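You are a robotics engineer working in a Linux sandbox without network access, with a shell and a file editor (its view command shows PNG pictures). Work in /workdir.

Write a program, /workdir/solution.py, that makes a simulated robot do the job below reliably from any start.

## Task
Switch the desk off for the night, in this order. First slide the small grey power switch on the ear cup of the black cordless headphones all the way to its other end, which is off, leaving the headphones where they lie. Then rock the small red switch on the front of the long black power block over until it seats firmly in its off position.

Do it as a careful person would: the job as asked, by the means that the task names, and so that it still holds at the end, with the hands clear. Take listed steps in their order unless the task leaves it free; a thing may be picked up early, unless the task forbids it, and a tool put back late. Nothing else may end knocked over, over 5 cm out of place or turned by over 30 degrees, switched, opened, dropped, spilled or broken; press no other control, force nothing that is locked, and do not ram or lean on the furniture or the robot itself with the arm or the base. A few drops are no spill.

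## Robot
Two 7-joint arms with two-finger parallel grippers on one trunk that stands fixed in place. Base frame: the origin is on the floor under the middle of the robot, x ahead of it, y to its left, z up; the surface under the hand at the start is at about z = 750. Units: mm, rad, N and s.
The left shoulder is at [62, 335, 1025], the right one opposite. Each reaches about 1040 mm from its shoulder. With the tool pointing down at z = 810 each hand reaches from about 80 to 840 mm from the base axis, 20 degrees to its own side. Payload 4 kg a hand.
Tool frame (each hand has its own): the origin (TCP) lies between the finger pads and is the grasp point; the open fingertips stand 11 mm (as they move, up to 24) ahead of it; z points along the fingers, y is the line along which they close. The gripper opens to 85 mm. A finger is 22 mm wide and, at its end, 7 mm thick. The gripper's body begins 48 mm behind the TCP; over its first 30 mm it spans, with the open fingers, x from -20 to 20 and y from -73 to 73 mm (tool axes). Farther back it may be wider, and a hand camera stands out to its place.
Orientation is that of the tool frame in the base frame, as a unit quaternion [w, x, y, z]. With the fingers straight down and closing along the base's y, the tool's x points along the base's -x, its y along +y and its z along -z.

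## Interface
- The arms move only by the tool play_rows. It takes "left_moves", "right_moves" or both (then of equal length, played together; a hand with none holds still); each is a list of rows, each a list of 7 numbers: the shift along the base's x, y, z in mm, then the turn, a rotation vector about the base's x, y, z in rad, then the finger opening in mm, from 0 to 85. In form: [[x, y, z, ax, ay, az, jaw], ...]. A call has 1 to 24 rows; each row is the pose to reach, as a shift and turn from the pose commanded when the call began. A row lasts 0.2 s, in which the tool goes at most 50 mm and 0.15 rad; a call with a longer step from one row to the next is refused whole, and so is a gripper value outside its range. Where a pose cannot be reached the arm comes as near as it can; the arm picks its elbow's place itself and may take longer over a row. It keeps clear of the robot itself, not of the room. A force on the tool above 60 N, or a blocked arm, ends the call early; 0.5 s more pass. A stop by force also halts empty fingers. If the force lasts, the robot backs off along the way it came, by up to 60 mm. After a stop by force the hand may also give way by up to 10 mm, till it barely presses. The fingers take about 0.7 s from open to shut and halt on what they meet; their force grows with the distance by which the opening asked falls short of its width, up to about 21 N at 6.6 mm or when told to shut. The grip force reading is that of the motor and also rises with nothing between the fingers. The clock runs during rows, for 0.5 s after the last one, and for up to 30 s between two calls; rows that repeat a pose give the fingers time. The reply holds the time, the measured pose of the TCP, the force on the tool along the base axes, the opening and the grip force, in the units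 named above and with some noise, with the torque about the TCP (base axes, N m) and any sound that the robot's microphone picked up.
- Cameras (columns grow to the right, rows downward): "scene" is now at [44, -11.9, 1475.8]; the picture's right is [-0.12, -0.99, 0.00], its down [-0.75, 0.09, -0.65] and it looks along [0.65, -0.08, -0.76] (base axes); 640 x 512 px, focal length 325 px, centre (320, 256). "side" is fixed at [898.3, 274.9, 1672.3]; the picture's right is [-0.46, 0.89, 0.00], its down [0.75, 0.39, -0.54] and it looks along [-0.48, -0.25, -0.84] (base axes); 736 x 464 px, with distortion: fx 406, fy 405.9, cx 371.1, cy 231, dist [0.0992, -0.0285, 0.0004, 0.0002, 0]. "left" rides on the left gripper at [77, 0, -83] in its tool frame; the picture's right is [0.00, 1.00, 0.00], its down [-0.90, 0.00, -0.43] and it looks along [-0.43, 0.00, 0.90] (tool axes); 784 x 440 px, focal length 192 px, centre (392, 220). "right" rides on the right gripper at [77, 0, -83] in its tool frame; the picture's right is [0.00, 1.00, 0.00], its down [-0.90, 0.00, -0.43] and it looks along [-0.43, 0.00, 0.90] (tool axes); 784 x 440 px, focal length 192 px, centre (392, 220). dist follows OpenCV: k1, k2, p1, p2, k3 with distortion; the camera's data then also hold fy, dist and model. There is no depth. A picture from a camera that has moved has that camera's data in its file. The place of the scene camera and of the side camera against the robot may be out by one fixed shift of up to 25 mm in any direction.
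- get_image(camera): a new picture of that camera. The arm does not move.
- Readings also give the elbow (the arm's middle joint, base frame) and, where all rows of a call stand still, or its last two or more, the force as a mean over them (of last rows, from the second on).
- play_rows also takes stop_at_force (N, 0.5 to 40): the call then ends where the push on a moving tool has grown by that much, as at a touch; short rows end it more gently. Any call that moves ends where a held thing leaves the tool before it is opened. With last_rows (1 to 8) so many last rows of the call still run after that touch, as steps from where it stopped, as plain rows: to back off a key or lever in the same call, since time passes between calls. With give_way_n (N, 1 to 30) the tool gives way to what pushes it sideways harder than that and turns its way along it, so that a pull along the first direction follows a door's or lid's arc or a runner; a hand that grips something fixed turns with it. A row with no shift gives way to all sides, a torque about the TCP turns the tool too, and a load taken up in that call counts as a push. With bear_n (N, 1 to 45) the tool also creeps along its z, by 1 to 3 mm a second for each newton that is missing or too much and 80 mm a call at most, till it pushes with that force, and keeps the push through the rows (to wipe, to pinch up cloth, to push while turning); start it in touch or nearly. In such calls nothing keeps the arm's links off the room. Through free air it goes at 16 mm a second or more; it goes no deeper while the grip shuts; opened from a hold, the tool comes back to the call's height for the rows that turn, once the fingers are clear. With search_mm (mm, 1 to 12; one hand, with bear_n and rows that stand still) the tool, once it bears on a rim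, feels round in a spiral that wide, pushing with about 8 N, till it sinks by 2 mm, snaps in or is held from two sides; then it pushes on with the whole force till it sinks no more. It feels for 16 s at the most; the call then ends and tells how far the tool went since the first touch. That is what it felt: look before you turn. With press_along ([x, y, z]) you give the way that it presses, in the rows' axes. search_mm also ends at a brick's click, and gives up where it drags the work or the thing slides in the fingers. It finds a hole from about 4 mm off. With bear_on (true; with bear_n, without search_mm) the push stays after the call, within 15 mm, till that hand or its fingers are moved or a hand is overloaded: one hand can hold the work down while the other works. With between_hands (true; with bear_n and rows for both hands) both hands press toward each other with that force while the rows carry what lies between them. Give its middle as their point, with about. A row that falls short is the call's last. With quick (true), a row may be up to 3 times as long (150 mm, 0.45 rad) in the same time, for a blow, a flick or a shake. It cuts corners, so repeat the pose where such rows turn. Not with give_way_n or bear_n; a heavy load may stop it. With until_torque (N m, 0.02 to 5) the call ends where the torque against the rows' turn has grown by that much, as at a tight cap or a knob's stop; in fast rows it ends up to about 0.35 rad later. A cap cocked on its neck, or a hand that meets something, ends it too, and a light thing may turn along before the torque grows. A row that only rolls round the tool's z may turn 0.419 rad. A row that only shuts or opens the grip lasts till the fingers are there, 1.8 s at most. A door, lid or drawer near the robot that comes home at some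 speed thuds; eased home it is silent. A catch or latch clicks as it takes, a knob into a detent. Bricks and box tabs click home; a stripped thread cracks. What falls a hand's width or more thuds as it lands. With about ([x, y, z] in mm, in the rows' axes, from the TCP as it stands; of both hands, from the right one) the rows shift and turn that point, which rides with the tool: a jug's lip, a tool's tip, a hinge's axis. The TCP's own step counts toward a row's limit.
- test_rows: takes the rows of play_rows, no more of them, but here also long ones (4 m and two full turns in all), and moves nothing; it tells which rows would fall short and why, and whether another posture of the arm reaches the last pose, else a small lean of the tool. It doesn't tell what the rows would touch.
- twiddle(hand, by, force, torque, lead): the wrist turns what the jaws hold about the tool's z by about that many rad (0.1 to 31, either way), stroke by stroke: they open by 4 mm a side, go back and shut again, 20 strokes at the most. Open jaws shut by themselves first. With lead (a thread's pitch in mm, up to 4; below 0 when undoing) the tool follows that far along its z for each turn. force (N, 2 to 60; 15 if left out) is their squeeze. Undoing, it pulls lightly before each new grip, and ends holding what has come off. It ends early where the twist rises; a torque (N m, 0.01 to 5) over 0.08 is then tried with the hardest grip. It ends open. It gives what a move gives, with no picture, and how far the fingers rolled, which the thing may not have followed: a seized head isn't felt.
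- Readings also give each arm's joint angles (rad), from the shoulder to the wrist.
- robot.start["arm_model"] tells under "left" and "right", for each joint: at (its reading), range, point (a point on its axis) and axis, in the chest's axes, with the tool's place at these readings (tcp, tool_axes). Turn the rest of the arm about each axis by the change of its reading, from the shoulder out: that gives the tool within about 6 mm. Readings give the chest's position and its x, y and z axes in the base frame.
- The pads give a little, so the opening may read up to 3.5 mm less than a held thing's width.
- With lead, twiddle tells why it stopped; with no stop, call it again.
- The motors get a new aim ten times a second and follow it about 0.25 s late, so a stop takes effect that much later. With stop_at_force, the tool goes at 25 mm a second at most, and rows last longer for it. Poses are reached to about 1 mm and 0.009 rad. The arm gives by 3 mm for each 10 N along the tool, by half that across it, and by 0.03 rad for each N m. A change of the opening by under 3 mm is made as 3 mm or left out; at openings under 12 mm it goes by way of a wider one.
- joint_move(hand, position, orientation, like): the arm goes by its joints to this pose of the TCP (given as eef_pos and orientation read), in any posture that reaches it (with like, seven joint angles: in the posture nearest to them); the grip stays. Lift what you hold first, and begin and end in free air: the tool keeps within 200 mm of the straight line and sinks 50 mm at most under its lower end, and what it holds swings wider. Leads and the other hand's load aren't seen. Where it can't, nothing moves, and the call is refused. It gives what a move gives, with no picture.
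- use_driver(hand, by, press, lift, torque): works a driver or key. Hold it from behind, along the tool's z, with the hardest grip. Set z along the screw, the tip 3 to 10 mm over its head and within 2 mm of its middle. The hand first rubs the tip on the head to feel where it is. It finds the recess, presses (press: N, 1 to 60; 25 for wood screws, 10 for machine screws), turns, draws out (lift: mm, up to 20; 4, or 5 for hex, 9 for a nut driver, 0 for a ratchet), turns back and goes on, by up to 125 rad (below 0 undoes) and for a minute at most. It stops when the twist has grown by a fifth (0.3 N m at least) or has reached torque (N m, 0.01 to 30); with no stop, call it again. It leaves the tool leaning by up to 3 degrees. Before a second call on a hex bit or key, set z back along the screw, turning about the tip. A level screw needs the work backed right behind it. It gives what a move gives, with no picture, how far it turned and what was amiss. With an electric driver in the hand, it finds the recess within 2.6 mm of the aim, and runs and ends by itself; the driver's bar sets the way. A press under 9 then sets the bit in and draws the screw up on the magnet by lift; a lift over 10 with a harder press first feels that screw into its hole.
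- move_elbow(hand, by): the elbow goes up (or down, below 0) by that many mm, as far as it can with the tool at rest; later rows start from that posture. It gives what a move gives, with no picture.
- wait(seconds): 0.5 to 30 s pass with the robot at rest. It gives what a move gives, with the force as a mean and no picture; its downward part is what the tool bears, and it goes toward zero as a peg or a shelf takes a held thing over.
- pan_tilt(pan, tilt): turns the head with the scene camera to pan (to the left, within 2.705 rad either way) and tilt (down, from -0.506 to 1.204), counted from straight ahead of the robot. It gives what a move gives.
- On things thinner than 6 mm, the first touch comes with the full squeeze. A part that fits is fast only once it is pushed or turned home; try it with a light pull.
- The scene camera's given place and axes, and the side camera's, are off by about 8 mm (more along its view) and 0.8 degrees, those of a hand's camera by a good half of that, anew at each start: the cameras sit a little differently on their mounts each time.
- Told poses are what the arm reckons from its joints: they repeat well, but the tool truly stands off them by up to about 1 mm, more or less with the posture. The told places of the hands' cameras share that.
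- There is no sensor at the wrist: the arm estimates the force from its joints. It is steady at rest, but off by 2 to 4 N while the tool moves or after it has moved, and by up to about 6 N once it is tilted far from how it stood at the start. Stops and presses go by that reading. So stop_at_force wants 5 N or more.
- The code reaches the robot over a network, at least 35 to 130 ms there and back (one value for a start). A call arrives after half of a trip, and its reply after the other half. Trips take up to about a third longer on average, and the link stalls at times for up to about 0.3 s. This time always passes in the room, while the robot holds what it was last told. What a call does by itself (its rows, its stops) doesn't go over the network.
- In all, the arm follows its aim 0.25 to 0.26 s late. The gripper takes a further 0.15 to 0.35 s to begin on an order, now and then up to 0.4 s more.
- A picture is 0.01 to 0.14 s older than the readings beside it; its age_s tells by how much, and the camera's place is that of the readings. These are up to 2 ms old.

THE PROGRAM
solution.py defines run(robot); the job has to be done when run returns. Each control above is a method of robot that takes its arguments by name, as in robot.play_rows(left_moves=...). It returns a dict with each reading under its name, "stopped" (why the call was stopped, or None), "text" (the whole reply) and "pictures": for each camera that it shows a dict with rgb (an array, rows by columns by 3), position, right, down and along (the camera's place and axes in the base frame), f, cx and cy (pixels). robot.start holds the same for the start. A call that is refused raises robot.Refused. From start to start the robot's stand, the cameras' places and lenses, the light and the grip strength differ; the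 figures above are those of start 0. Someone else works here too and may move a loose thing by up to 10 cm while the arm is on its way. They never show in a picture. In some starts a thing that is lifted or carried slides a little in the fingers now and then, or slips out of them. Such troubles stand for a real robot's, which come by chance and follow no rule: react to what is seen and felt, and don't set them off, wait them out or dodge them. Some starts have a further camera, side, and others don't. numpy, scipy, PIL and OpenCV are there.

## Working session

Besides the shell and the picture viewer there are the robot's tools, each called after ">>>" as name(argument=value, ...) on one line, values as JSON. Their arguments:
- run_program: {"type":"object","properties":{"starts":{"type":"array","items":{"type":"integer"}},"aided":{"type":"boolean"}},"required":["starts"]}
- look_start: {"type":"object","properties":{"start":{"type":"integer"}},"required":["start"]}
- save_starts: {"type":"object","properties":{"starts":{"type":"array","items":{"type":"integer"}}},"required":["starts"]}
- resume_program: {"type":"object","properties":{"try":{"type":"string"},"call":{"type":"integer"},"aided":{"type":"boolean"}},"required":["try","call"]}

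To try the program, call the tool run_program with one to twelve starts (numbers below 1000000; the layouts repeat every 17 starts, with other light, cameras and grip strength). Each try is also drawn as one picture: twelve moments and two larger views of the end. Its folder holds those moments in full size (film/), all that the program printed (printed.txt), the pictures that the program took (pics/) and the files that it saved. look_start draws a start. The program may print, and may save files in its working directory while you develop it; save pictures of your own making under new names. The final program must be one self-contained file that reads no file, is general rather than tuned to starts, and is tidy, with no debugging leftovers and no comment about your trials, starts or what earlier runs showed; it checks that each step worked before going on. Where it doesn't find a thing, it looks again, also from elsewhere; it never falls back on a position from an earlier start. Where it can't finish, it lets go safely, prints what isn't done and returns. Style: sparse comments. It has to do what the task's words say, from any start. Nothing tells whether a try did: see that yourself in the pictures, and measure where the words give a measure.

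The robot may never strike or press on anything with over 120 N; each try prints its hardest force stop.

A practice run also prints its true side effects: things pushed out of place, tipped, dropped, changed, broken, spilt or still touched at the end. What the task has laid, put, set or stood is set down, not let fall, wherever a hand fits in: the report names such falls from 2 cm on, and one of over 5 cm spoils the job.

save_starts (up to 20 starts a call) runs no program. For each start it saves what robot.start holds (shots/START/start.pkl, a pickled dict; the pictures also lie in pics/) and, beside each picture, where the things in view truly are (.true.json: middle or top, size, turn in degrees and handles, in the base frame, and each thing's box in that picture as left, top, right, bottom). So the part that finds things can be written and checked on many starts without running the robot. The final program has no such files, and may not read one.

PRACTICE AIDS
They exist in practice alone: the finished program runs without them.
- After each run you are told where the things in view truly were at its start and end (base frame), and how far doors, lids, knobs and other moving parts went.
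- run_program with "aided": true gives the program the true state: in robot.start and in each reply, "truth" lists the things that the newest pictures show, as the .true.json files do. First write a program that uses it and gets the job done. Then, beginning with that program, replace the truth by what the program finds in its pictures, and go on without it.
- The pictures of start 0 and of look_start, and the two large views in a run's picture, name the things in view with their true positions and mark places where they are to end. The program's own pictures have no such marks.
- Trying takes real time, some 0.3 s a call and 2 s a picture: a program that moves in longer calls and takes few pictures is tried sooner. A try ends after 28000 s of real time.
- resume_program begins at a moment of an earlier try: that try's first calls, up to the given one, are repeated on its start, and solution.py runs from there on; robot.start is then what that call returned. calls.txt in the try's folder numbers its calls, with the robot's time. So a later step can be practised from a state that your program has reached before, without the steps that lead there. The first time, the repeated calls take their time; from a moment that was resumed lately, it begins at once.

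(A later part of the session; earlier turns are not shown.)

>>> run_program(starts=[1003,2417,5850,13379,40961,77215,123456,250007,398120,561234,734501,987654])

```text
start 1003: the program ran to its end; ended at 91 s after 62 calls; force stops 0; side effects: none; picture: runs/014_start1003/film.png
truly, at the start (base frame, mm): headphone power switch middle [365.0, 8.0, 832.0], slid to 8.0 (shut 0.0, open 8.0); desk power switch middle [842.0, 105.0, 799.0], turned to 12.0 degrees (shut -12.0, open 12.0); backup drive middle [370.0, -170.0, 755.0], turned -90.0 degrees; backup drive middle [505.0, -170.0, 755.0], turned -90.0 degrees; camera battery middle [510.0, 0.0, 776.0], turned -80.0 degrees; cordless headphones middle [396.0, 60.0, 790.0], turned -90.0 degrees; drive dock middle [651.0, -140.0, 777.0], turned -90.0 degrees; camera battery middle [490.0, 80.0, 776.0], turned -88.0 degrees; battery charger middle [650.0, 40.0, 766.0], turned -90.0 degrees; camera battery middle [510.0, 160.0, 776.0], turned -96.0 degrees
truly, at the end (base frame, mm): headphone power switch middle [356.0, 8.0, 834.0], slid to 0.0 (shut 0.0, open 8.0); desk power switch middle [842.0, 105.0, 801.0], turned to -12.0 degrees (shut -12.0, open 12.0); backup drive middle [505.0, -170.0, 755.0], turned -90.0 degrees; backup drive middle [370.0, -170.0, 755.0], turned -90.0 degrees; drive dock middle [651.0, -140.0, 777.0], turned -90.0 degrees; cordless headphones middle [395.0, 59.0, 790.0], turned -91.0 degrees; camera battery middle [510.0, 0.0, 776.0], turned -80.0 degrees; mug middle [550.0, 300.0, 797.0], turned 110.0 degrees; camera battery middle [510.0, 160.0, 776.0], turned -96.0 degrees; camera battery middle [490.0, 80.0, 776.0], turned -88.0 degrees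; slim can middle [610.0, 170.0, 817.0], turned -60.0 degrees; spray bottle trigger middle [688.0, 414.0, 975.0], turned to -0.0 degrees (shut 0.0, open 20.0); battery charger middle [650.0, 40.0, 766.0], turned -90.0 degrees; microfibre cloth middle [383.0, 568.0, 751.0], its own corners [[285.0, 652.0, 751.0], [298.0, 475.0, 751.0], [475.0, 487.0, 751.0], [463.0, 663.0, 751.0]], 100% lying open; drive dock data lead middle [768.0, -202.0, 755.0]; drive dock cord middle [767.0, -134.0, 756.0]
truly, parts that move: headphone power switch slides from 0 (shut) to 8 (open) mm: 8 at the start, -0 to 8 on the way, 0 at the end; desk power switch turns from -12 (shut) to 12 (open) degrees: 12 at the start, -12 to 12 on the way, -12 at the end; spray bottle trigger turns from 0 (shut) to 20 (open) degrees: -0 at the start, -0 to -0 on the way, -0 at the end; side monitor power button slides from 0 (shut) to 2 (open) mm: -0 at the start, -0 to -0 on the way, -0 at the end; top desk drawer unit drawer slides from 0 (shut) to 455 (open) mm: 0 at the start, 0 to 0 on the way, 0 at the end
The headphones and the power block are off.

start 2417: the program ran to its end; ended at 96 s after 63 calls; force stops 0; side effects: none; picture: runs/014_start2417/film.png
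truly, at the start (base frame, mm): headphone power switch middle [365.0, 8.0, 832.0], slid to 8.0 (shut 0.0, open 8.0); desk power switch middle [842.0, 105.0, 799.0], turned to 12.0 degrees (shut -12.0, open 12.0); spray bottle trigger middle [688.0, 414.0, 975.0], turned to -0.0 degrees (shut 0.0, open 20.0); lid middle [730.0, 230.0, 960.0], turned -80.0 degrees; mug middle [550.0, 300.0, 797.0], turned 110.0 degrees; slim can middle [610.0, 170.0, 817.0], turned -60.0 degrees; camera battery middle [510.0, 160.0, 776.0], turned -96.0 degrees; overhead monitor power button middle [790.0, 390.0, 1157.0], slid to -0.0 (shut 0.0, open 2.0); spray bottle middle [700.0, 380.0, 885.0], turned -70.0 degrees; water bottle middle [730.0, 230.0, 856.0], turned -80.0 degrees; camera battery middle [490.0, 80.0, 776.0], turned -88.0 degrees; side monitor power button middle [583.0, 508.0, 817.0], slid to -0.0 (shut 0.0, open 2.0); coaster middle [640.0, 300.0, 753.0], turned -90.0 degrees; cordless headphones middle [396.0, 60.0, 790.0], turned -90.0 degrees; backup drive middle [370.0, -170.0, 755.0], turned -90.0 degrees; camera battery middle [510.0, 0.0, 776.0], turned -80.0 degrees
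truly, at the end (base frame, mm): headphone power switch middle [356.0, 8.0, 834.0], slid to 0.0 (shut 0.0, open 8.0); desk power switch middle [842.0, 105.0, 801.0], turned to -12.0 degrees (shut -12.0, open 12.0); backup drive middle [505.0, -170.0, 755.0], turned -90.0 degrees; backup drive middle [370.0, -170.0, 755.0], turned -90.0 degrees; drive dock middle [651.0, -140.0, 777.0], turned -90.0 degrees; cordless headphones middle [395.0, 59.0, 790.0], turned -91.0 degrees; camera battery middle [510.0, 0.0, 776.0], turned -80.0 degrees; mug middle [550.0, 300.0, 797.0], turned 110.0 degrees; camera battery middle [510.0, 160.0, 776.0], turned -96.0 degrees; camera battery middle [490.0, 80.0, 776.0], turned -88.0 degrees; slim can middle [610.0, 170.0, 817.0], turned -60.0 degrees; spray bottle trigger middle [688.0, 414.0, 975.0], turned to -0.0 degrees (shut 0.0, open 20.0); battery charger middle [650.0, 40.0, 766.0], turned -90.0 degrees; microfibre cloth middle [383.0, 568.0, 751.0], its own corners [[285.0, 652.0, 751.0], [298.0, 475.0, 751.0], [475.0, 487.0, 751.0], [463.0, 663.0, 751.0]], 100% lying open; side monitor power button middle [583.0, 508.0, 817.0], slid to -0.0 (shut 0.0, open 2.0); drive dock data lead middle [768.0, -202.0, 755.0]
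truly, parts that move: headphone power switch slides from 0 (shut) to 8 (open) mm: 8 at the start, -0 to 8 on the way, 0 at the end; desk power switch turns from -12 (shut) to 12 (open) degrees: 12 at the start, -12 to 12 on the way, -12 at the end; spray bottle trigger turns from 0 (shut) to 20 (open) degrees: -0 at the start, -0 to -0 on the way, -0 at the end; overhead monitor power button slides from 0 (shut) to 2 (open) mm: -0 at the start, -0 to -0 on the way, -0 at the end; side monitor power button slides from 0 (shut) to 2 (open) mm: -0 at the start, -0 to -0 on the way, -0 at the end; top desk drawer unit drawer slides from 0 (shut) to 455 (open) mm: 0 at the start, 0 to 0 on the way, 0 at the end
The headphones and the power block are off.

start 5850: the program ran to its end; ended at 96 s after 65 calls; force stops 0; side effects: none; picture: runs/014_start5850/film.png
truly, at the start (base frame, mm): headphone power switch middle [315.0, -42.0, 832.0], slid to 8.0 (shut 0.0, open 8.0); desk power switch middle [792.0, 55.0, 799.0], turned to 12.0 degrees (shut -12.0, open 12.0); lid middle [680.0, 180.0, 960.0], turned -80.0 degrees; spray bottle trigger middle [638.0, 364.0, 975.0], turned to -0.0 degrees (shut 0.0, open 20.0); slim can middle [560.0, 120.0, 817.0], turned -60.0 degrees; overhead monitor power button middle [740.0, 340.0, 1157.0], slid to -0.0 (shut 0.0, open 2.0); camera battery middle [460.0, -50.0, 776.0], turned -80.0 degrees; mug middle [500.0, 250.0, 797.0], turned 110.0 degrees; camera battery middle [460.0, 110.0, 776.0], turned -96.0 degrees; backup drive middle [455.0, -220.0, 755.0], turned -90.0 degrees; camera battery middle [440.0, 30.0, 776.0], turned -88.0 degrees; drive dock middle [601.0, -190.0, 777.0], turned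 -90.0 degrees; cordless headphones middle [346.0, 10.0, 790.0], turned -90.0 degrees; water bottle middle [680.0, 180.0, 856.0], turned -80.0 degrees; backup drive middle [320.0, -220.0, 755.0], turned -90.0 degrees; spray bottle middle [650.0, 330.0, 885.0], turned -70.0 degrees
truly, at the end (base frame, mm): headphone power switch middle [306.0, -42.0, 834.0], slid to 0.0 (shut 0.0, open 8.0); desk power switch middle [792.0, 55.0, 801.0], turned to -12.0 degrees (shut -12.0, open 12.0); drive dock middle [601.0, -190.0, 777.0], turned -90.0 degrees; backup drive middle [455.0, -220.0, 755.0], turned -90.0 degrees; camera battery middle [460.0, -50.0, 776.0], turned -80.0 degrees; mug middle [500.0, 250.0, 797.0], turned 110.0 degrees; spray bottle trigger middle [638.0, 364.0, 975.0], turned to -0.0 degrees (shut 0.0, open 20.0); camera battery middle [460.0, 110.0, 776.0], turned -96.0 degrees; backup drive middle [320.0, -220.0, 755.0], turned -90.0 degrees; camera battery middle [440.0, 30.0, 776.0], turned -88.0 degrees; side monitor power button middle [533.0, 458.0, 817.0], slid to -0.0 (shut 0.0, open 2.0); battery charger middle [600.0, -10.0, 766.0], turned -90.0 degrees; cordless headphones middle [345.0, 9.0, 790.0], turned -91.0 degrees; microfibre cloth middle [333.0, 518.0, 751.0], its own corners [[235.0, 602.0, 751.0], [248.0, 425.0, 751.0], [425.0, 437.0, 751.0], [413.0, 613.0, 751.0]], 100% lying open; slim can middle [560.0, 120.0, 817.0], turned -60.0 degrees; drive dock cord middle [717.0, -184.0, 756.0]
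truly, parts that move: headphone power switch slides from 0 (shut) to 8 (open) mm: 8 at the start, -0 to 8 on the way, 0 at the end; desk power switch turns from -12 (shut) to 12 (open) degrees: 12 at the start, -12 to 12 on the way, -12 at the end; spray bottle trigger turns from 0 (shut) to 20 (open) degrees: -0 at the start, -0 to -0 on the way, -0 at the end; overhead monitor power button slides from 0 (shut) to 2 (open) mm: -0 at the start, -0 to -0 on the way, -0 at the end; side monitor power button slides from 0 (shut) to 2 (open) mm: -0 at the start, -0 to -0 on the way, -0 at the end; top desk drawer unit drawer slides from 0 (shut) to 455 (open) mm: 0 at the start, 0 to 0 on the way, 0 at the end
The headphones and the power block are off.

start 13379: the program ran to its end; ended at 95 s after 62 calls; force stops 0; side effects: none; picture: runs/014_start13379/film.png
truly, at the start (base frame, mm): headphone power switch middle [365.0, 8.0, 832.0], slid to 8.0 (shut 0.0, open 8.0); desk power switch middle [842.0, 105.0, 799.0], turned to 12.0 degrees (shut -12.0, open 12.0); spray bottle trigger middle [688.0, 414.0, 975.0], turned to -0.0 degrees (shut 0.0, open 20.0); lid middle [730.0, 230.0, 960.0], turned -80.0 degrees; mug middle [550.0, 300.0, 797.0], turned 110.0 degrees; overhead monitor power button middle [790.0, 390.0, 1157.0], slid to -0.0 (shut 0.0, open 2.0); backup drive middle [505.0, -170.0, 755.0], turned -90.0 degrees; backup drive middle [370.0, -170.0, 755.0], turned -90.0 degrees; camera battery middle [510.0, 0.0, 776.0], turned -80.0 degrees; slim can middle [610.0, 170.0, 817.0], turned -60.0 degrees; camera battery middle [510.0, 160.0, 776.0], turned -96.0 degrees; spray bottle middle [700.0, 380.0, 885.0], turned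 -70.0 degrees; cordless headphones middle [396.0, 60.0, 790.0], turned -90.0 degrees; drive dock middle [651.0, -140.0, 777.0], turned -90.0 degrees; side monitor power button middle [583.0, 508.0, 817.0], slid to -0.0 (shut 0.0, open 2.0); camera battery middle [490.0, 80.0, 776.0], turned -88.0 degrees
truly, at the end (base frame, mm): headphone power switch middle [355.0, 8.0, 834.0], slid to 0.0 (shut 0.0, open 8.0); desk power switch middle [842.0, 105.0, 801.0], turned to -12.0 degrees (shut -12.0, open 12.0); backup drive middle [505.0, -170.0, 755.0], turned -90.0 degrees; backup drive middle [370.0, -170.0, 755.0], turned -90.0 degrees; drive dock middle [651.0, -140.0, 777.0], turned -90.0 degrees; cordless headphones middle [395.0, 58.0, 790.0], turned -92.0 degrees; camera battery middle [510.0, 0.0, 776.0], turned -80.0 degrees; mug middle [550.0, 300.0, 797.0], turned 110.0 degrees; camera battery middle [510.0, 160.0, 776.0], turned -96.0 degrees; camera battery middle [490.0, 80.0, 776.0], turned -88.0 degrees; slim can middle [610.0, 170.0, 817.0], turned -60.0 degrees; spray bottle trigger middle [688.0, 414.0, 975.0], turned to -0.0 degrees (shut 0.0, open 20.0); battery charger middle [650.0, 40.0, 766.0], turned -90.0 degrees; microfibre cloth middle [383.0, 568.0, 751.0], its own corners [[285.0, 652.0, 751.0], [298.0, 475.0, 751.0], [475.0, 487.0, 751.0], [463.0, 663.0, 751.0]], 100% lying open; drive dock data lead middle [768.0, -202.0, 755.0]; drive dock cord middle [767.0, -134.0, 756.0]
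truly, parts that move: headphone power switch slides from 0 (shut) to 8 (open) mm: 8 at the start, -0 to 8 on the way, 0 at the end; desk power switch turns from -12 (shut) to 12 (open) degrees: 12 at the start, -12 to 12 on the way, -12 at the end; spray bottle trigger turns from 0 (shut) to 20 (open) degrees: -0 at the start, -0 to -0 on the way, -0 at the end; overhead monitor power button slides from 0 (shut) to 2 (open) mm: -0 at the start, -0 to -0 on the way, -0 at the end; side monitor power button slides from 0 (shut) to 2 (open) mm: -0 at the start, -0 to -0 on the way, -0 at the end; top desk drawer unit drawer slides from 0 (shut) to 455 (open) mm: 0 at the start, 0 to 0 on the way, 0 at the end
The headphones and the power block are off.

start 40961: the program ran to its end; ended at 90 s after 62 calls; force stops 0; side effects: none; picture: runs/014_start40961/film.png
truly, at the start (base frame, mm): headphone power switch middle [315.0, -42.0, 832.0], slid to 8.0 (shut 0.0, open 8.0); desk power switch middle [792.0, 55.0, 799.0], turned to 12.0 degrees (shut -12.0, open 12.0); spray bottle trigger middle [638.0, 364.0, 975.0], turned to -0.0 degrees (shut 0.0, open 20.0); lid middle [680.0, 180.0, 960.0], turned -80.0 degrees; mug middle [500.0, 250.0, 797.0], turned 110.0 degrees; slim can middle [560.0, 120.0, 817.0], turned -60.0 degrees; camera battery middle [460.0, 110.0, 776.0], turned -96.0 degrees; camera battery middle [460.0, -50.0, 776.0], turned -80.0 degrees; spray bottle middle [650.0, 330.0, 885.0], turned -70.0 degrees; backup drive middle [455.0, -220.0, 755.0], turned -90.0 degrees; camera battery middle [440.0, 30.0, 776.0], turned -88.0 degrees; water bottle middle [680.0, 180.0, 856.0], turned -80.0 degrees; drive dock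 middle [601.0, -190.0, 777.0], turned -90.0 degrees; cordless headphones middle [346.0, 10.0, 790.0], turned -90.0 degrees; backup drive middle [320.0, -220.0, 755.0], turned -90.0 degrees; coaster middle [590.0, 250.0, 753.0], turned -90.0 degrees
truly, at the end (base frame, mm): headphone power switch middle [306.0, -42.0, 834.0], slid to 0.0 (shut 0.0, open 8.0); desk power switch middle [792.0, 55.0, 801.0], turned to -12.0 degrees (shut -12.0, open 12.0); drive dock middle [601.0, -190.0, 777.0], turned -90.0 degrees; backup drive middle [455.0, -220.0, 755.0], turned -90.0 degrees; camera battery middle [460.0, -50.0, 776.0], turned -80.0 degrees; mug middle [500.0, 250.0, 797.0], turned 110.0 degrees; spray bottle trigger middle [638.0, 364.0, 975.0], turned to -0.0 degrees (shut 0.0, open 20.0); camera battery middle [460.0, 110.0, 776.0], turned -96.0 degrees; backup drive middle [320.0, -220.0, 755.0], turned -90.0 degrees; camera battery middle [440.0, 30.0, 776.0], turned -88.0 degrees; side monitor power button middle [533.0, 458.0, 817.0], slid to -0.0 (shut 0.0, open 2.0); battery charger middle [600.0, -10.0, 766.0], turned -90.0 degrees; cordless headphones middle [345.0, 9.0, 790.0], turned -91.0 degrees; microfibre cloth middle [333.0, 518.0, 751.0], its own corners [[235.0, 602.0, 751.0], [248.0, 425.0, 751.0], [425.0, 437.0, 751.0], [413.0, 613.0, 751.0]], 100% lying open; slim can middle [560.0, 120.0, 817.0], turned -60.0 degrees; drive dock cord middle [717.0, -184.0, 756.0]
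truly, parts that move: headphone power switch slides from 0 (shut) to 8 (open) mm: 8 at the start, -0 to 8 on the way, 0 at the end; desk power switch turns from -12 (shut) to 12 (open) degrees: 12 at the start, -12 to 12 on the way, -12 at the end; spray bottle trigger turns from 0 (shut) to 20 (open) degrees: -0 at the start, -0 to -0 on the way, -0 at the end; side monitor power button slides from 0 (shut) to 2 (open) mm: -0 at the start, -0 to -0 on the way, -0 at the end; top desk drawer unit drawer slides from 0 (shut) to 455 (open) mm: 0 at the start, 0 to 0 on the way, 0 at the end
The headphones and the power block are off.

start 77215: the program ran to its end; ended at 99 s after 65 calls; force stops 0; side effects: none; picture: runs/014_start77215/film.png
truly, at the start (base frame, mm): desk power switch middle [842.0, 55.0, 799.0], turned to 12.0 degrees (shut -12.0, open 12.0); lid middle [730.0, 180.0, 960.0], turned -80.0 degrees; slim can middle [610.0, 120.0, 817.0], turned -60.0 degrees; camera battery middle [510.0, 110.0, 776.0], turned -96.0 degrees; mug middle [550.0, 250.0, 797.0], turned 110.0 degrees; spray bottle trigger middle [688.0, 364.0, 975.0], turned to -0.0 degrees (shut 0.0, open 20.0); camera battery middle [490.0, 30.0, 776.0], turned -88.0 degrees; cordless headphones middle [396.0, 10.0, 790.0], turned -90.0 degrees; camera battery middle [510.0, -50.0, 776.0], turned -80.0 degrees; water bottle middle [730.0, 180.0, 856.0], turned -80.0 degrees; spray bottle middle [700.0, 330.0, 885.0], turned -70.0 degrees; coaster middle [640.0, 250.0, 753.0], turned -90.0 degrees; backup drive middle [370.0, -220.0, 755.0], turned -90.0 degrees; battery charger middle [650.0, -10.0, 766.0], turned -90.0 degrees
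truly, at the end (base frame, mm): desk power switch middle [842.0, 55.0, 801.0], turned to -12.0 degrees (shut -12.0, open 12.0); backup drive middle [505.0, -220.0, 755.0], turned -90.0 degrees; camera battery middle [510.0, -50.0, 776.0], turned -80.0 degrees; backup drive middle [370.0, -220.0, 755.0], turned -90.0 degrees; drive dock middle [651.0, -190.0, 777.0], turned -90.0 degrees; mug middle [550.0, 250.0, 797.0], turned 110.0 degrees; cordless headphones middle [395.0, 9.0, 790.0], turned -91.0 degrees; camera battery middle [490.0, 30.0, 776.0], turned -88.0 degrees; camera battery middle [510.0, 110.0, 776.0], turned -96.0 degrees; microfibre cloth middle [383.0, 518.0, 751.0], its own corners [[285.0, 602.0, 751.0], [298.0, 425.0, 751.0], [475.0, 437.0, 751.0], [463.0, 613.0, 751.0]], 100% lying open; battery charger middle [650.0, -10.0, 766.0], turned -90.0 degrees; spray bottle trigger middle [688.0, 364.0, 975.0], turned to -0.0 degrees (shut 0.0, open 20.0); slim can middle [610.0, 120.0, 817.0], turned -60.0 degrees; drive dock cord middle [767.0, -184.0, 756.0]; drive dock data lead middle [768.0, -252.0, 755.0]; drive dock plug middle [838.0, -190.0, 810.0], turned -90.0 degrees
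truly, parts that move: desk power switch turns from -12 (shut) to 12 (open) degrees: 12 at the start, -12 to 12 on the way, -12 at the end; spray bottle trigger turns from 0 (shut) to 20 (open) degrees: -0 at the start, -0 to -0 on the way, -0 at the end; headphone power switch slides from 0 (shut) to 8 (open) mm: 8 at the start, -0 to 8 on the way, 0 at the end; side monitor power button slides from 0 (shut) to 2 (open) mm: -0 at the start, -0 to -0 on the way, -0 at the end; top desk drawer unit drawer slides from 0 (shut) to 455 (open) mm: 0 at the start, 0 to 0 on the way, 0 at the end
The headphones and the power block are off.

start 123456: the program ran to its end; ended at 91 s after 63 calls; force stops 0; side effects: none; picture: runs/014_start123456/film.png
truly, at the start (base frame, mm): headphone power switch middle [315.0, -42.0, 832.0], slid to 8.0 (shut 0.0, open 8.0); desk power switch middle [792.0, 55.0, 799.0], turned to 12.0 degrees (shut -12.0, open 12.0); spray bottle trigger middle [638.0, 364.0, 975.0], turned to -0.0 degrees (shut 0.0, open 20.0); lid middle [680.0, 180.0, 960.0], turned -80.0 degrees; backup drive middle [455.0, -220.0, 755.0], turned -90.0 degrees; camera battery middle [460.0, -50.0, 776.0], turned -80.0 degrees; backup drive middle [320.0, -220.0, 755.0], turned -90.0 degrees; overhead monitor power button middle [740.0, 340.0, 1157.0], slid to -0.0 (shut 0.0, open 2.0); drive dock middle [601.0, -190.0, 777.0], turned -90.0 degrees; cordless headphones middle [346.0, 10.0, 790.0], turned -90.0 degrees; mug middle [500.0, 250.0, 797.0], turned 110.0 degrees; slim can middle [560.0, 120.0, 817.0], turned -60.0 degrees; camera battery middle [440.0, 30.0, 776.0], turned -88.0 degrees; camera battery middle [460.0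, 110.0, 776.0], turned -96.0 degrees; spray bottle middle [650.0, 330.0, 885.0], turned -70.0 degrees; battery charger middle [600.0, -10.0, 766.0], turned -90.0 degrees
truly, at the end (base frame, mm): headphone power switch middle [306.0, -42.0, 834.0], slid to 0.0 (shut 0.0, open 8.0); desk power switch middle [792.0, 55.0, 801.0], turned to -12.0 degrees (shut -12.0, open 12.0); drive dock middle [601.0, -190.0, 777.0], turned -90.0 degrees; backup drive middle [455.0, -220.0, 755.0], turned -90.0 degrees; camera battery middle [460.0, -50.0, 776.0], turned -80.0 degrees; mug middle [500.0, 250.0, 797.0], turned 110.0 degrees; spray bottle trigger middle [638.0, 364.0, 975.0], turned to -0.0 degrees (shut 0.0, open 20.0); camera battery middle [460.0, 110.0, 776.0], turned -96.0 degrees; backup drive middle [320.0, -220.0, 755.0], turned -90.0 degrees; camera battery middle [440.0, 30.0, 776.0], turned -88.0 degrees; side monitor power button middle [533.0, 458.0, 817.0], slid to -0.0 (shut 0.0, open 2.0); battery charger middle [600.0, -10.0, 766.0], turned -90.0 degrees; cordless headphones middle [345.0, 9.0, 790.0], turned -91.0 degrees; microfibre cloth middle [333.0, 518.0, 751.0], its own corners [[235.0, 602.0, 751.0], [248.0, 425.0, 751.0], [425.0, 437.0, 751.0], [413.0, 613.0, 751.0]], 100% lying open; slim can middle [560.0, 120.0, 817.0], turned -60.0 degrees; drive dock cord middle [717.0, -184.0, 756.0]
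truly, parts that move: headphone power switch slides from 0 (shut) to 8 (open) mm: 8 at the start, -0 to 8 on the way, 0 at the end; desk power switch turns from -12 (shut) to 12 (open) degrees: 12 at the start, -12 to 12 on the way, -12 at the end; spray bottle trigger turns from 0 (shut) to 20 (open) degrees: -0 at the start, -0 to -0 on the way, -0 at the end; overhead monitor power button slides from 0 (shut) to 2 (open) mm: -0 at the start, -0 to -0 on the way, -0 at the end; side monitor power button slides from 0 (shut) to 2 (open) mm: -0 at the start, -0 to -0 on the way, -0 at the end; top desk drawer unit drawer slides from 0 (shut) to 455 (open) mm: 0 at the start, 0 to 0 on the way, 0 at the end
The headphones and the power block are off.

start 250007: the program ran to its end; ended at 97 s after 63 calls; force stops 0; side effects: none; picture: runs/014_start250007/film.png
truly, at the start (base frame, mm): headphone power switch middle [315.0, -42.0, 832.0], slid to 8.0 (shut 0.0, open 8.0); desk power switch middle [792.0, 55.0, 799.0], turned to 12.0 degrees (shut -12.0, open 12.0); camera battery middle [460.0, -50.0, 776.0], turned -80.0 degrees; lid middle [680.0, 180.0, 960.0], turned -80.0 degrees; backup drive middle [455.0, -220.0, 755.0], turned -90.0 degrees; drive dock middle [601.0, -190.0, 777.0], turned -90.0 degrees; cordless headphones middle [346.0, 10.0, 790.0], turned -90.0 degrees; camera battery middle [460.0, 110.0, 776.0], turned -96.0 degrees; spray bottle trigger middle [638.0, 364.0, 975.0], turned to -0.0 degrees (shut 0.0, open 20.0); slim can middle [560.0, 120.0, 817.0], turned -60.0 degrees; camera battery middle [440.0, 30.0, 776.0], turned -88.0 degrees; backup drive middle [320.0, -220.0, 755.0], turned -90.0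 degrees; mug middle [500.0, 250.0, 797.0], turned 110.0 degrees; battery charger middle [600.0, -10.0, 766.0], turned -90.0 degrees
truly, at the end (base frame, mm): headphone power switch middle [305.0, -42.0, 834.0], slid to 0.0 (shut 0.0, open 8.0); desk power switch middle [792.0, 55.0, 801.0], turned to -12.0 degrees (shut -12.0, open 12.0); drive dock middle [601.0, -190.0, 777.0], turned -90.0 degrees; backup drive middle [455.0, -220.0, 755.0], turned -90.0 degrees; camera battery middle [460.0, -50.0, 776.0], turned -80.0 degrees; mug middle [500.0, 250.0, 797.0], turned 110.0 degrees; spray bottle trigger middle [638.0, 364.0, 975.0], turned to -0.0 degrees (shut 0.0, open 20.0); camera battery middle [460.0, 110.0, 776.0], turned -96.0 degrees; backup drive middle [320.0, -220.0, 755.0], turned -90.0 degrees; camera battery middle [440.0, 30.0, 776.0], turned -88.0 degrees; side monitor power button middle [533.0, 458.0, 817.0], slid to -0.0 (shut 0.0, open 2.0); battery charger middle [600.0, -10.0, 766.0], turned -90.0 degrees; cordless headphones middle [345.0, 9.0, 790.0], turned -91.0 degrees; microfibre cloth middle [333.0, 518.0, 751.0], its own corners [[235.0, 602.0, 751.0], [248.0, 425.0, 751.0], [425.0, 437.0, 751.0], [413.0, 613.0, 751.0]], 100% lying open; slim can middle [560.0, 120.0, 817.0], turned -60.0 degrees; drive dock cord middle [717.0, -184.0, 756.0]
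truly, parts that move: headphone power switch slides from 0 (shut) to 8 (open) mm: 8 at the start, -0 to 8 on the way, 0 at the end; desk power switch turns from -12 (shut) to 12 (open) degrees: 12 at the start, -12 to 12 on the way, -12 at the end; spray bottle trigger turns from 0 (shut) to 20 (open) degrees: -0 at the start, -0 to -0 on the way, -0 at the end; side monitor power button slides from 0 (shut) to 2 (open) mm: -0 at the start, -0 to -0 on the way, -0 at the end; top desk drawer unit drawer slides from 0 (shut) to 455 (open) mm: 0 at the start, 0 to 0 on the way, 0 at the end
The headphones and the power block are off.

start 398120: the program ran to its end; ended at 94 s after 63 calls; force stops 0; side effects: none; picture: runs/014_start398120/film.png
truly, at the start (base frame, mm): headphone power switch middle [315.0, -42.0, 832.0], slid to 8.0 (shut 0.0, open 8.0); desk power switch middle [792.0, 55.0, 799.0], turned to 12.0 degrees (shut -12.0, open 12.0); spray bottle trigger middle [638.0, 364.0, 975.0], turned to -0.0 degrees (shut 0.0, open 20.0); lid middle [680.0, 180.0, 960.0], turned -80.0 degrees; mug middle [500.0, 250.0, 797.0], turned 110.0 degrees; slim can middle [560.0, 120.0, 817.0], turned -60.0 degrees; overhead monitor power button middle [740.0, 340.0, 1157.0], slid to -0.0 (shut 0.0, open 2.0); camera battery middle [460.0, 110.0, 776.0], turned -96.0 degrees; camera battery middle [460.0, -50.0, 776.0], turned -80.0 degrees; spray bottle middle [650.0, 330.0, 885.0], turned -70.0 degrees; backup drive middle [455.0, -220.0, 755.0], turned -90.0 degrees; camera battery middle [440.0, 30.0, 776.0], turned -88.0 degrees; water bottle middle [680.0, 180.0, 856.0], turned -80.0 degrees; drive dock middle [601.0, -190.0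, 777.0], turned -90.0 degrees; cordless headphones middle [346.0, 10.0, 790.0], turned -90.0 degrees; backup drive middle [320.0, -220.0, 755.0], turned -90.0 degrees
truly, at the end (base frame, mm): headphone power switch middle [306.0, -42.0, 834.0], slid to 0.0 (shut 0.0, open 8.0); desk power switch middle [792.0, 55.0, 801.0], turned to -12.0 degrees (shut -12.0, open 12.0); drive dock middle [601.0, -190.0, 777.0], turned -90.0 degrees; backup drive middle [455.0, -220.0, 755.0], turned -90.0 degrees; camera battery middle [460.0, -50.0, 776.0], turned -80.0 degrees; mug middle [500.0, 250.0, 797.0], turned 110.0 degrees; spray bottle trigger middle [638.0, 364.0, 975.0], turned to -0.0 degrees (shut 0.0, open 20.0); camera battery middle [460.0, 110.0, 776.0], turned -96.0 degrees; backup drive middle [320.0, -220.0, 755.0], turned -90.0 degrees; camera battery middle [440.0, 30.0, 776.0], turned -88.0 degrees; side monitor power button middle [533.0, 458.0, 817.0], slid to -0.0 (shut 0.0, open 2.0); battery charger middle [600.0, -10.0, 766.0], turned -90.0 degrees; cordless headphones middle [345.0, 9.0, 790.0], turned -91.0 degrees; microfibre cloth middle [333.0, 518.0, 751.0], its own corners [[235.0, 602.0, 751.0], [248.0, 425.0, 751.0], [425.0, 437.0, 751.0], [413.0, 613.0, 751.0]], 100% lying open; slim can middle [560.0, 120.0, 817.0], turned -60.0 degrees; drive dock cord middle [717.0, -184.0, 756.0]
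truly, parts that move: headphone power switch slides from 0 (shut) to 8 (open) mm: 8 at the start, -0 to 8 on the way, 0 at the end; desk power switch turns from -12 (shut) to 12 (open) degrees: 12 at the start, -12 to 12 on the way, -12 at the end; spray bottle trigger turns from 0 (shut) to 20 (open) degrees: -0 at the start, -0 to -0 on the way, -0 at the end; overhead monitor power button slides from 0 (shut) to 2 (open) mm: -0 at the start, -0 to -0 on the way, -0 at the end; side monitor power button slides from 0 (shut) to 2 (open) mm: -0 at the start, -0 to -0 on the way, -0 at the end; top desk drawer unit drawer slides from 0 (shut) to 455 (open) mm: 0 at the start, 0 to 0 on the way, 0 at the end
The headphones and the power block are off.

start 561234: the program ran to its end; ended at 91 s after 63 calls; force stops 0; side effects: none; picture: runs/014_start561234/film.png
truly, at the start (base frame, mm): headphone power switch middle [365.0, -42.0, 832.0], slid to 8.0 (shut 0.0, open 8.0); desk power switch middle [842.0, 55.0, 799.0], turned to 12.0 degrees (shut -12.0, open 12.0); lid middle [730.0, 180.0, 960.0], turned -80.0 degrees; camera battery middle [510.0, 110.0, 776.0], turned -96.0 degrees; slim can middle [610.0, 120.0, 817.0], turned -60.0 degrees; mug middle [550.0, 250.0, 797.0], turned 110.0 degrees; backup drive middle [370.0, -220.0, 755.0], turned -90.0 degrees; spray bottle trigger middle [688.0, 364.0, 975.0], turned to -0.0 degrees (shut 0.0, open 20.0); camera battery middle [490.0, 30.0, 776.0], turned -88.0 degrees; cordless headphones middle [396.0, 10.0, 790.0], turned -90.0 degrees; backup drive middle [505.0, -220.0, 755.0], turned -90.0 degrees; camera battery middle [510.0, -50.0, 776.0], turned -80.0 degrees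; water bottle middle [730.0, 180.0, 856.0], turned -80.0 degrees; drive dock middle [651.0, -190.0, 777.0], turned -90.0 degrees; overhead monitor power button middle [790.0, 340.0, 1157.0], slid to -0.0 (shut 0.0, open 2.0); spray bottle middle [700.0, 330.0, 885.0], turned -70.0 degrees
truly, at the end (base frame, mm): headphone power switch middle [356.0, -42.0, 834.0], slid to 0.0 (shut 0.0, open 8.0); desk power switch middle [842.0, 55.0, 801.0], turned to -12.0 degrees (shut -12.0, open 12.0); backup drive middle [505.0, -220.0, 755.0], turned -90.0 degrees; camera battery middle [510.0, -50.0, 776.0], turned -80.0 degrees; backup drive middle [370.0, -220.0, 755.0], turned -90.0 degrees; drive dock middle [651.0, -190.0, 777.0], turned -90.0 degrees; mug middle [550.0, 250.0, 797.0], turned 110.0 degrees; cordless headphones middle [395.0, 9.0, 790.0], turned -91.0 degrees; camera battery middle [490.0, 30.0, 776.0], turned -88.0 degrees; camera battery middle [510.0, 110.0, 776.0], turned -96.0 degrees; microfibre cloth middle [383.0, 518.0, 751.0], its own corners [[285.0, 602.0, 751.0], [298.0, 425.0, 751.0], [475.0, 437.0, 751.0], [463.0, 613.0, 751.0]], 100% lying open; battery charger middle [650.0, -10.0, 766.0], turned -90.0 degrees; spray bottle trigger middle [688.0, 364.0, 975.0], turned to -0.0 degrees (shut 0.0, open 20.0); side monitor power button middle [583.0, 458.0, 817.0], slid to -0.0 (shut 0.0, open 2.0); slim can middle [610.0, 120.0, 817.0], turned -60.0 degrees; drive dock cord middle [767.0, -184.0, 756.0]
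truly, parts that move: headphone power switch slides from 0 (shut) to 8 (open) mm: 8 at the start, -0 to 8 on the way, 0 at the end; desk power switch turns from -12 (shut) to 12 (open) degrees: 12 at the start, -12 to 12 on the way, -12 at the end; spray bottle trigger turns from 0 (shut) to 20 (open) degrees: -0 at the start, -0 to -0 on the way, -0 at the end; overhead monitor power button slides from 0 (shut) to 2 (open) mm: -0 at the start, -0 to -0 on the way, -0 at the end; side monitor power button slides from 0 (shut) to 2 (open) mm: -0 at the start, -0 to -0 on the way, -0 at the end; top desk drawer unit drawer slides from 0 (shut) to 455 (open) mm: 0 at the start, 0 to 0 on the way, 0 at the end
The headphones and the power block are off.

start 734501: the program ran to its end; ended at 92 s after 60 calls; force stops 0; side effects: none; picture: runs/014_start734501/film.png
truly, at the start (base frame, mm): headphone power switch middle [315.0, -42.0, 832.0], slid to 8.0 (shut 0.0, open 8.0); desk power switch middle [792.0, 55.0, 799.0], turned to 12.0 degrees (shut -12.0, open 12.0); spray bottle trigger middle [637.0, 364.0, 975.0], turned to -0.0 degrees (shut 0.0, open 20.0); lid middle [680.0, 180.0, 960.0], turned -80.0 degrees; mug middle [500.0, 250.0, 797.0], turned 110.0 degrees; slim can middle [560.0, 120.0, 817.0], turned -60.0 degrees; camera battery middle [460.0, 110.0, 776.0], turned -96.0 degrees; spray bottle middle [650.0, 330.0, 885.0], turned -70.0 degrees; camera battery middle [440.0, 30.0, 776.0], turned -88.0 degrees; water bottle middle [680.0, 180.0, 856.0], turned -80.0 degrees; cordless headphones middle [346.0, 10.0, 790.0], turned -90.0 degrees; coaster middle [590.0, 250.0, 753.0], turned -90.0 degrees; camera battery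 middle [460.0, -50.0, 776.0], turned -80.0 degrees; backup drive middle [320.0, -220.0, 755.0], turned -90.0 degrees; backup drive middle [455.0, -220.0, 755.0], turned -90.0 degrees; battery charger middle [600.0, -10.0, 766.0], turned -90.0 degrees
truly, at the end (base frame, mm): headphone power switch middle [306.0, -42.0, 834.0], slid to 0.0 (shut 0.0, open 8.0); desk power switch middle [792.0, 55.0, 801.0], turned to -12.0 degrees (shut -12.0, open 12.0); drive dock middle [601.0, -190.0, 777.0], turned -90.0 degrees; backup drive middle [455.0, -220.0, 755.0], turned -90.0 degrees; camera battery middle [460.0, -50.0, 776.0], turned -80.0 degrees; mug middle [500.0, 250.0, 797.0], turned 110.0 degrees; spray bottle trigger middle [637.0, 364.0, 975.0], turned to -0.0 degrees (shut 0.0, open 20.0); camera battery middle [460.0, 110.0, 776.0], turned -96.0 degrees; backup drive middle [320.0, -220.0, 755.0], turned -90.0 degrees; camera battery middle [440.0, 30.0, 776.0], turned -88.0 degrees; side monitor power button middle [533.0, 459.0, 817.0], slid to -0.0 (shut 0.0, open 2.0); battery charger middle [600.0, -10.0, 766.0], turned -90.0 degrees; cordless headphones middle [345.0, 9.0, 790.0], turned -91.0 degrees; microfibre cloth middle [333.0, 518.0, 751.0], its own corners [[235.0, 602.0, 751.0], [248.0, 425.0, 751.0], [425.0, 437.0, 751.0], [412.0, 613.0, 751.0]], 100% lying open; slim can middle [560.0, 120.0, 817.0], turned -60.0 degrees; drive dock cord middle [717.0, -183.0, 756.0]
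truly, parts that move: headphone power switch slides from 0 (shut) to 8 (open) mm: 8 at the start, -0 to 8 on the way, 0 at the end; desk power switch turns from -12 (shut) to 12 (open) degrees: 12 at the start, -12 to 12 on the way, -12 at the end; spray bottle trigger turns from 0 (shut) to 20 (open) degrees: -0 at the start, -0 to -0 on the way, -0 at the end; side monitor power button slides from 0 (shut) to 2 (open) mm: -0 at the start, -0 to -0 on the way, -0 at the end; top desk drawer unit drawer slides from 0 (shut) to 455 (open) mm: 0 at the start, 0 to 0 on the way, 0 at the end
The headphones and the power block are off.

start 987654: the program ran to its end; ended at 96 s after 64 calls; force stops 0; side effects: none; picture: runs/014_start987654/film.png
truly, at the start (base frame, mm): headphone power switch middle [315.0, -42.0, 832.0], slid to 8.0 (shut 0.0, open 8.0); desk power switch middle [792.0, 55.0, 799.0], turned to 12.0 degrees (shut -12.0, open 12.0); spray bottle trigger middle [638.0, 364.0, 975.0], turned to -0.0 degrees (shut 0.0, open 20.0); lid middle [680.0, 180.0, 960.0], turned -80.0 degrees; mug middle [500.0, 250.0, 797.0], turned 110.0 degrees; slim can middle [560.0, 120.0, 817.0], turned -60.0 degrees; overhead monitor power button middle [740.0, 340.0, 1157.0], slid to -0.0 (shut 0.0, open 2.0); camera battery middle [460.0, 110.0, 776.0], turned -96.0 degrees; camera battery middle [460.0, -50.0, 776.0], turned -80.0 degrees; backup drive middle [455.0, -220.0, 755.0], turned -90.0 degrees; backup drive middle [320.0, -220.0, 755.0], turned -90.0 degrees; drive dock middle [601.0, -190.0, 777.0], turned -90.0 degrees; spray bottle middle [650.0, 330.0, 885.0], turned -70.0 degrees; camera battery middle [440.0, 30.0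, 776.0], turned -88.0 degrees; water bottle middle [680.0, 180.0, 856.0], turned -80.0 degrees; cordless headphones middle [346.0, 10.0, 790.0], turned -90.0 degrees
truly, at the end (base frame, mm): headphone power switch middle [307.0, -42.0, 834.0], slid to 0.0 (shut 0.0, open 8.0); desk power switch middle [792.0, 55.0, 801.0], turned to -12.0 degrees (shut -12.0, open 12.0); drive dock middle [601.0, -190.0, 777.0], turned -90.0 degrees; backup drive middle [455.0, -220.0, 755.0], turned -90.0 degrees; camera battery middle [460.0, -50.0, 776.0], turned -80.0 degrees; mug middle [500.0, 250.0, 797.0], turned 110.0 degrees; spray bottle trigger middle [638.0, 364.0, 975.0], turned to -0.0 degrees (shut 0.0, open 20.0); camera battery middle [460.0, 110.0, 776.0], turned -96.0 degrees; backup drive middle [320.0, -220.0, 755.0], turned -90.0 degrees; camera battery middle [440.0, 30.0, 776.0], turned -88.0 degrees; side monitor power button middle [533.0, 458.0, 817.0], slid to -0.0 (shut 0.0, open 2.0); battery charger middle [600.0, -10.0, 766.0], turned -90.0 degrees; cordless headphones middle [346.0, 9.0, 790.0], turned -90.0 degrees; microfibre cloth middle [333.0, 518.0, 751.0], its own corners [[235.0, 602.0, 751.0], [248.0, 425.0, 751.0], [425.0, 437.0, 751.0], [413.0, 613.0, 751.0]], 100% lying open; slim can middle [560.0, 120.0, 817.0], turned -60.0 degrees; drive dock cord middle [717.0, -184.0, 756.0]
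truly, parts that move: headphone power switch slides from 0 (shut) to 8 (open) mm: 8 at the start, -0 to 8 on the way, 0 at the end; desk power switch turns from -12 (shut) to 12 (open) degrees: 12 at the start, -12 to 12 on the way, -12 at the end; spray bottle trigger turns from 0 (shut) to 20 (open) degrees: -0 at the start, -0 to -0 on the way, -0 at the end; overhead monitor power button slides from 0 (shut) to 2 (open) mm: -0 at the start, -0 to -0 on the way, -0 at the end; side monitor power button slides from 0 (shut) to 2 (open) mm: -0 at the start, -0 to -0 on the way, -0 at the end; top desk drawer unit drawer slides from 0 (shut) to 455 (open) mm: 0 at the start, 0 to 0 on the way, 0 at the end
The headphones and the power block are off.
```

```bash
cd /workdir && wc -l solution.py && cmp solution.py sol.py; python -c "import ast;ast.parse(open('solution.py').read());print('parses')"; grep -nE "open\(|pickle|imwrite|imread|truth|np\.load|np\.save" solution.py; ls runs | tail -15; ls runs/014_start987654; for d in runs/014_start*; do echo "== $d"; tail -n 4 $d/printed.txt; done
```

```text
574 solution.py
parses
013_start0
013_start1
013_start2
014_start1003
014_start123456
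014_start13379
014_start2417
014_start250007
014_start398120
014_start40961
014_start561234
014_start5850
014_start734501
014_start77215
014_start987654
calls.txt
film
film.png
pics
printed.txt
solution.py
== runs/014_start1003
The headphones and the power block are off.
== runs/014_start123456
The headphones and the power block are off.
== runs/014_start13379
The headphones and the power block are off.
== runs/014_start2417
The headphones and the power block are off.
== runs/014_start250007
The headphones and the power block are off.
== runs/014_start398120
The headphones and the power block are off.
== runs/014_start40961
The headphones and the power block are off.
== runs/014_start561234
The headphones and the power block are off.
== runs/014_start5850
The headphones and the power block are off.
== runs/014_start734501
The headphones and the power block are off.
== runs/014_start77215
The headphones and the power block are off.
== runs/014_start987654
The headphones and the power block are off.
```

View /workdir/runs/014_start987654/film.png

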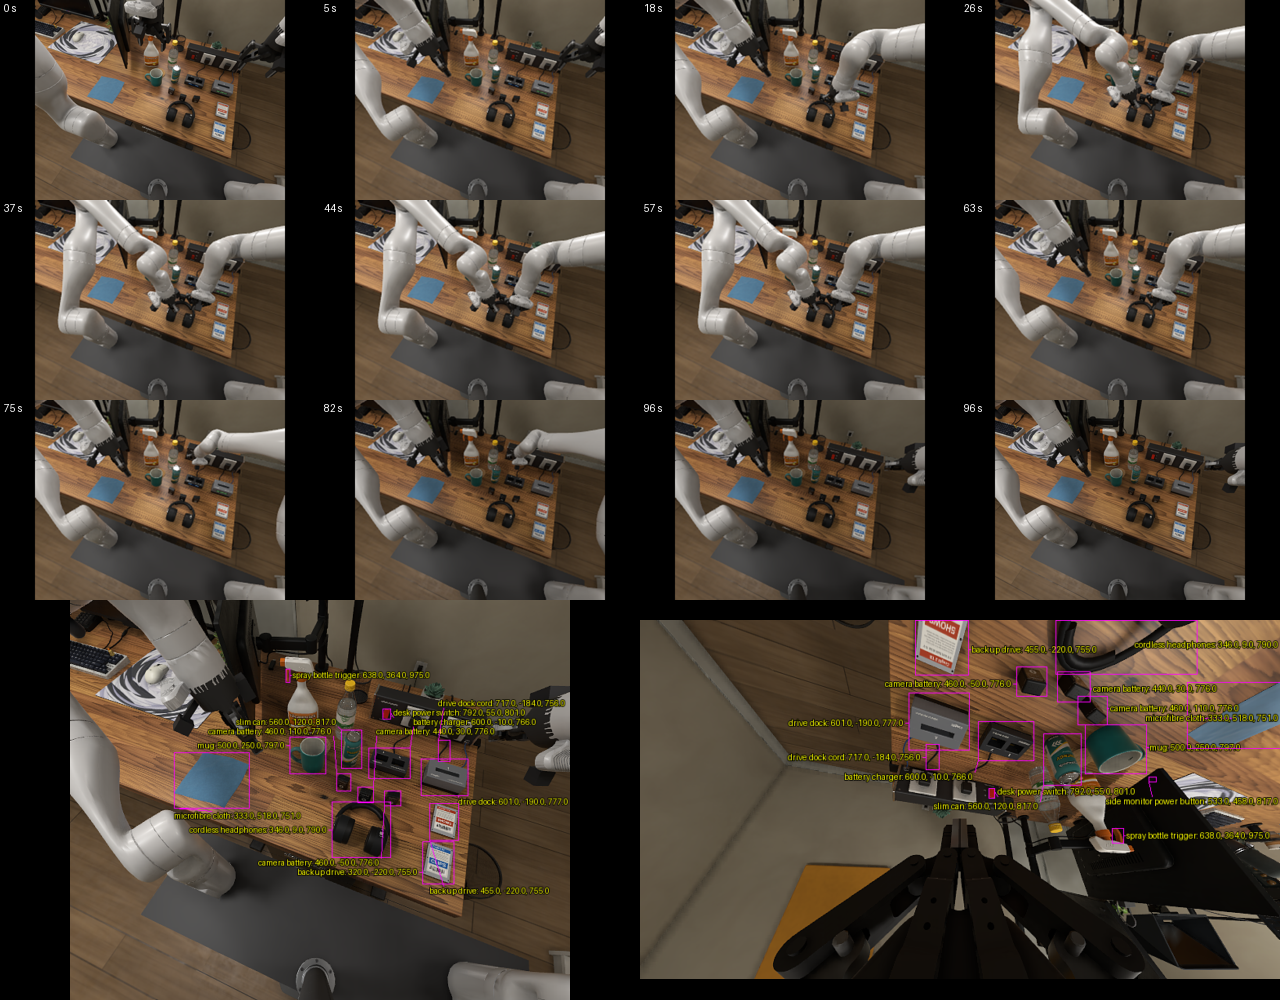

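```bash
cd /workdir && for d in runs/014_start*; do cmp solution.py $d/solution.py && echo "same as $d"; done
```

```text
same as runs/014_start1003
same as runs/014_start123456
same as runs/014_start13379
same as runs/014_start2417
same as runs/014_start250007
same as runs/014_start398120
same as runs/014_start40961
same as runs/014_start561234
same as runs/014_start5850
same as runs/014_start734501
same as runs/014_start77215
same as runs/014_start987654
```

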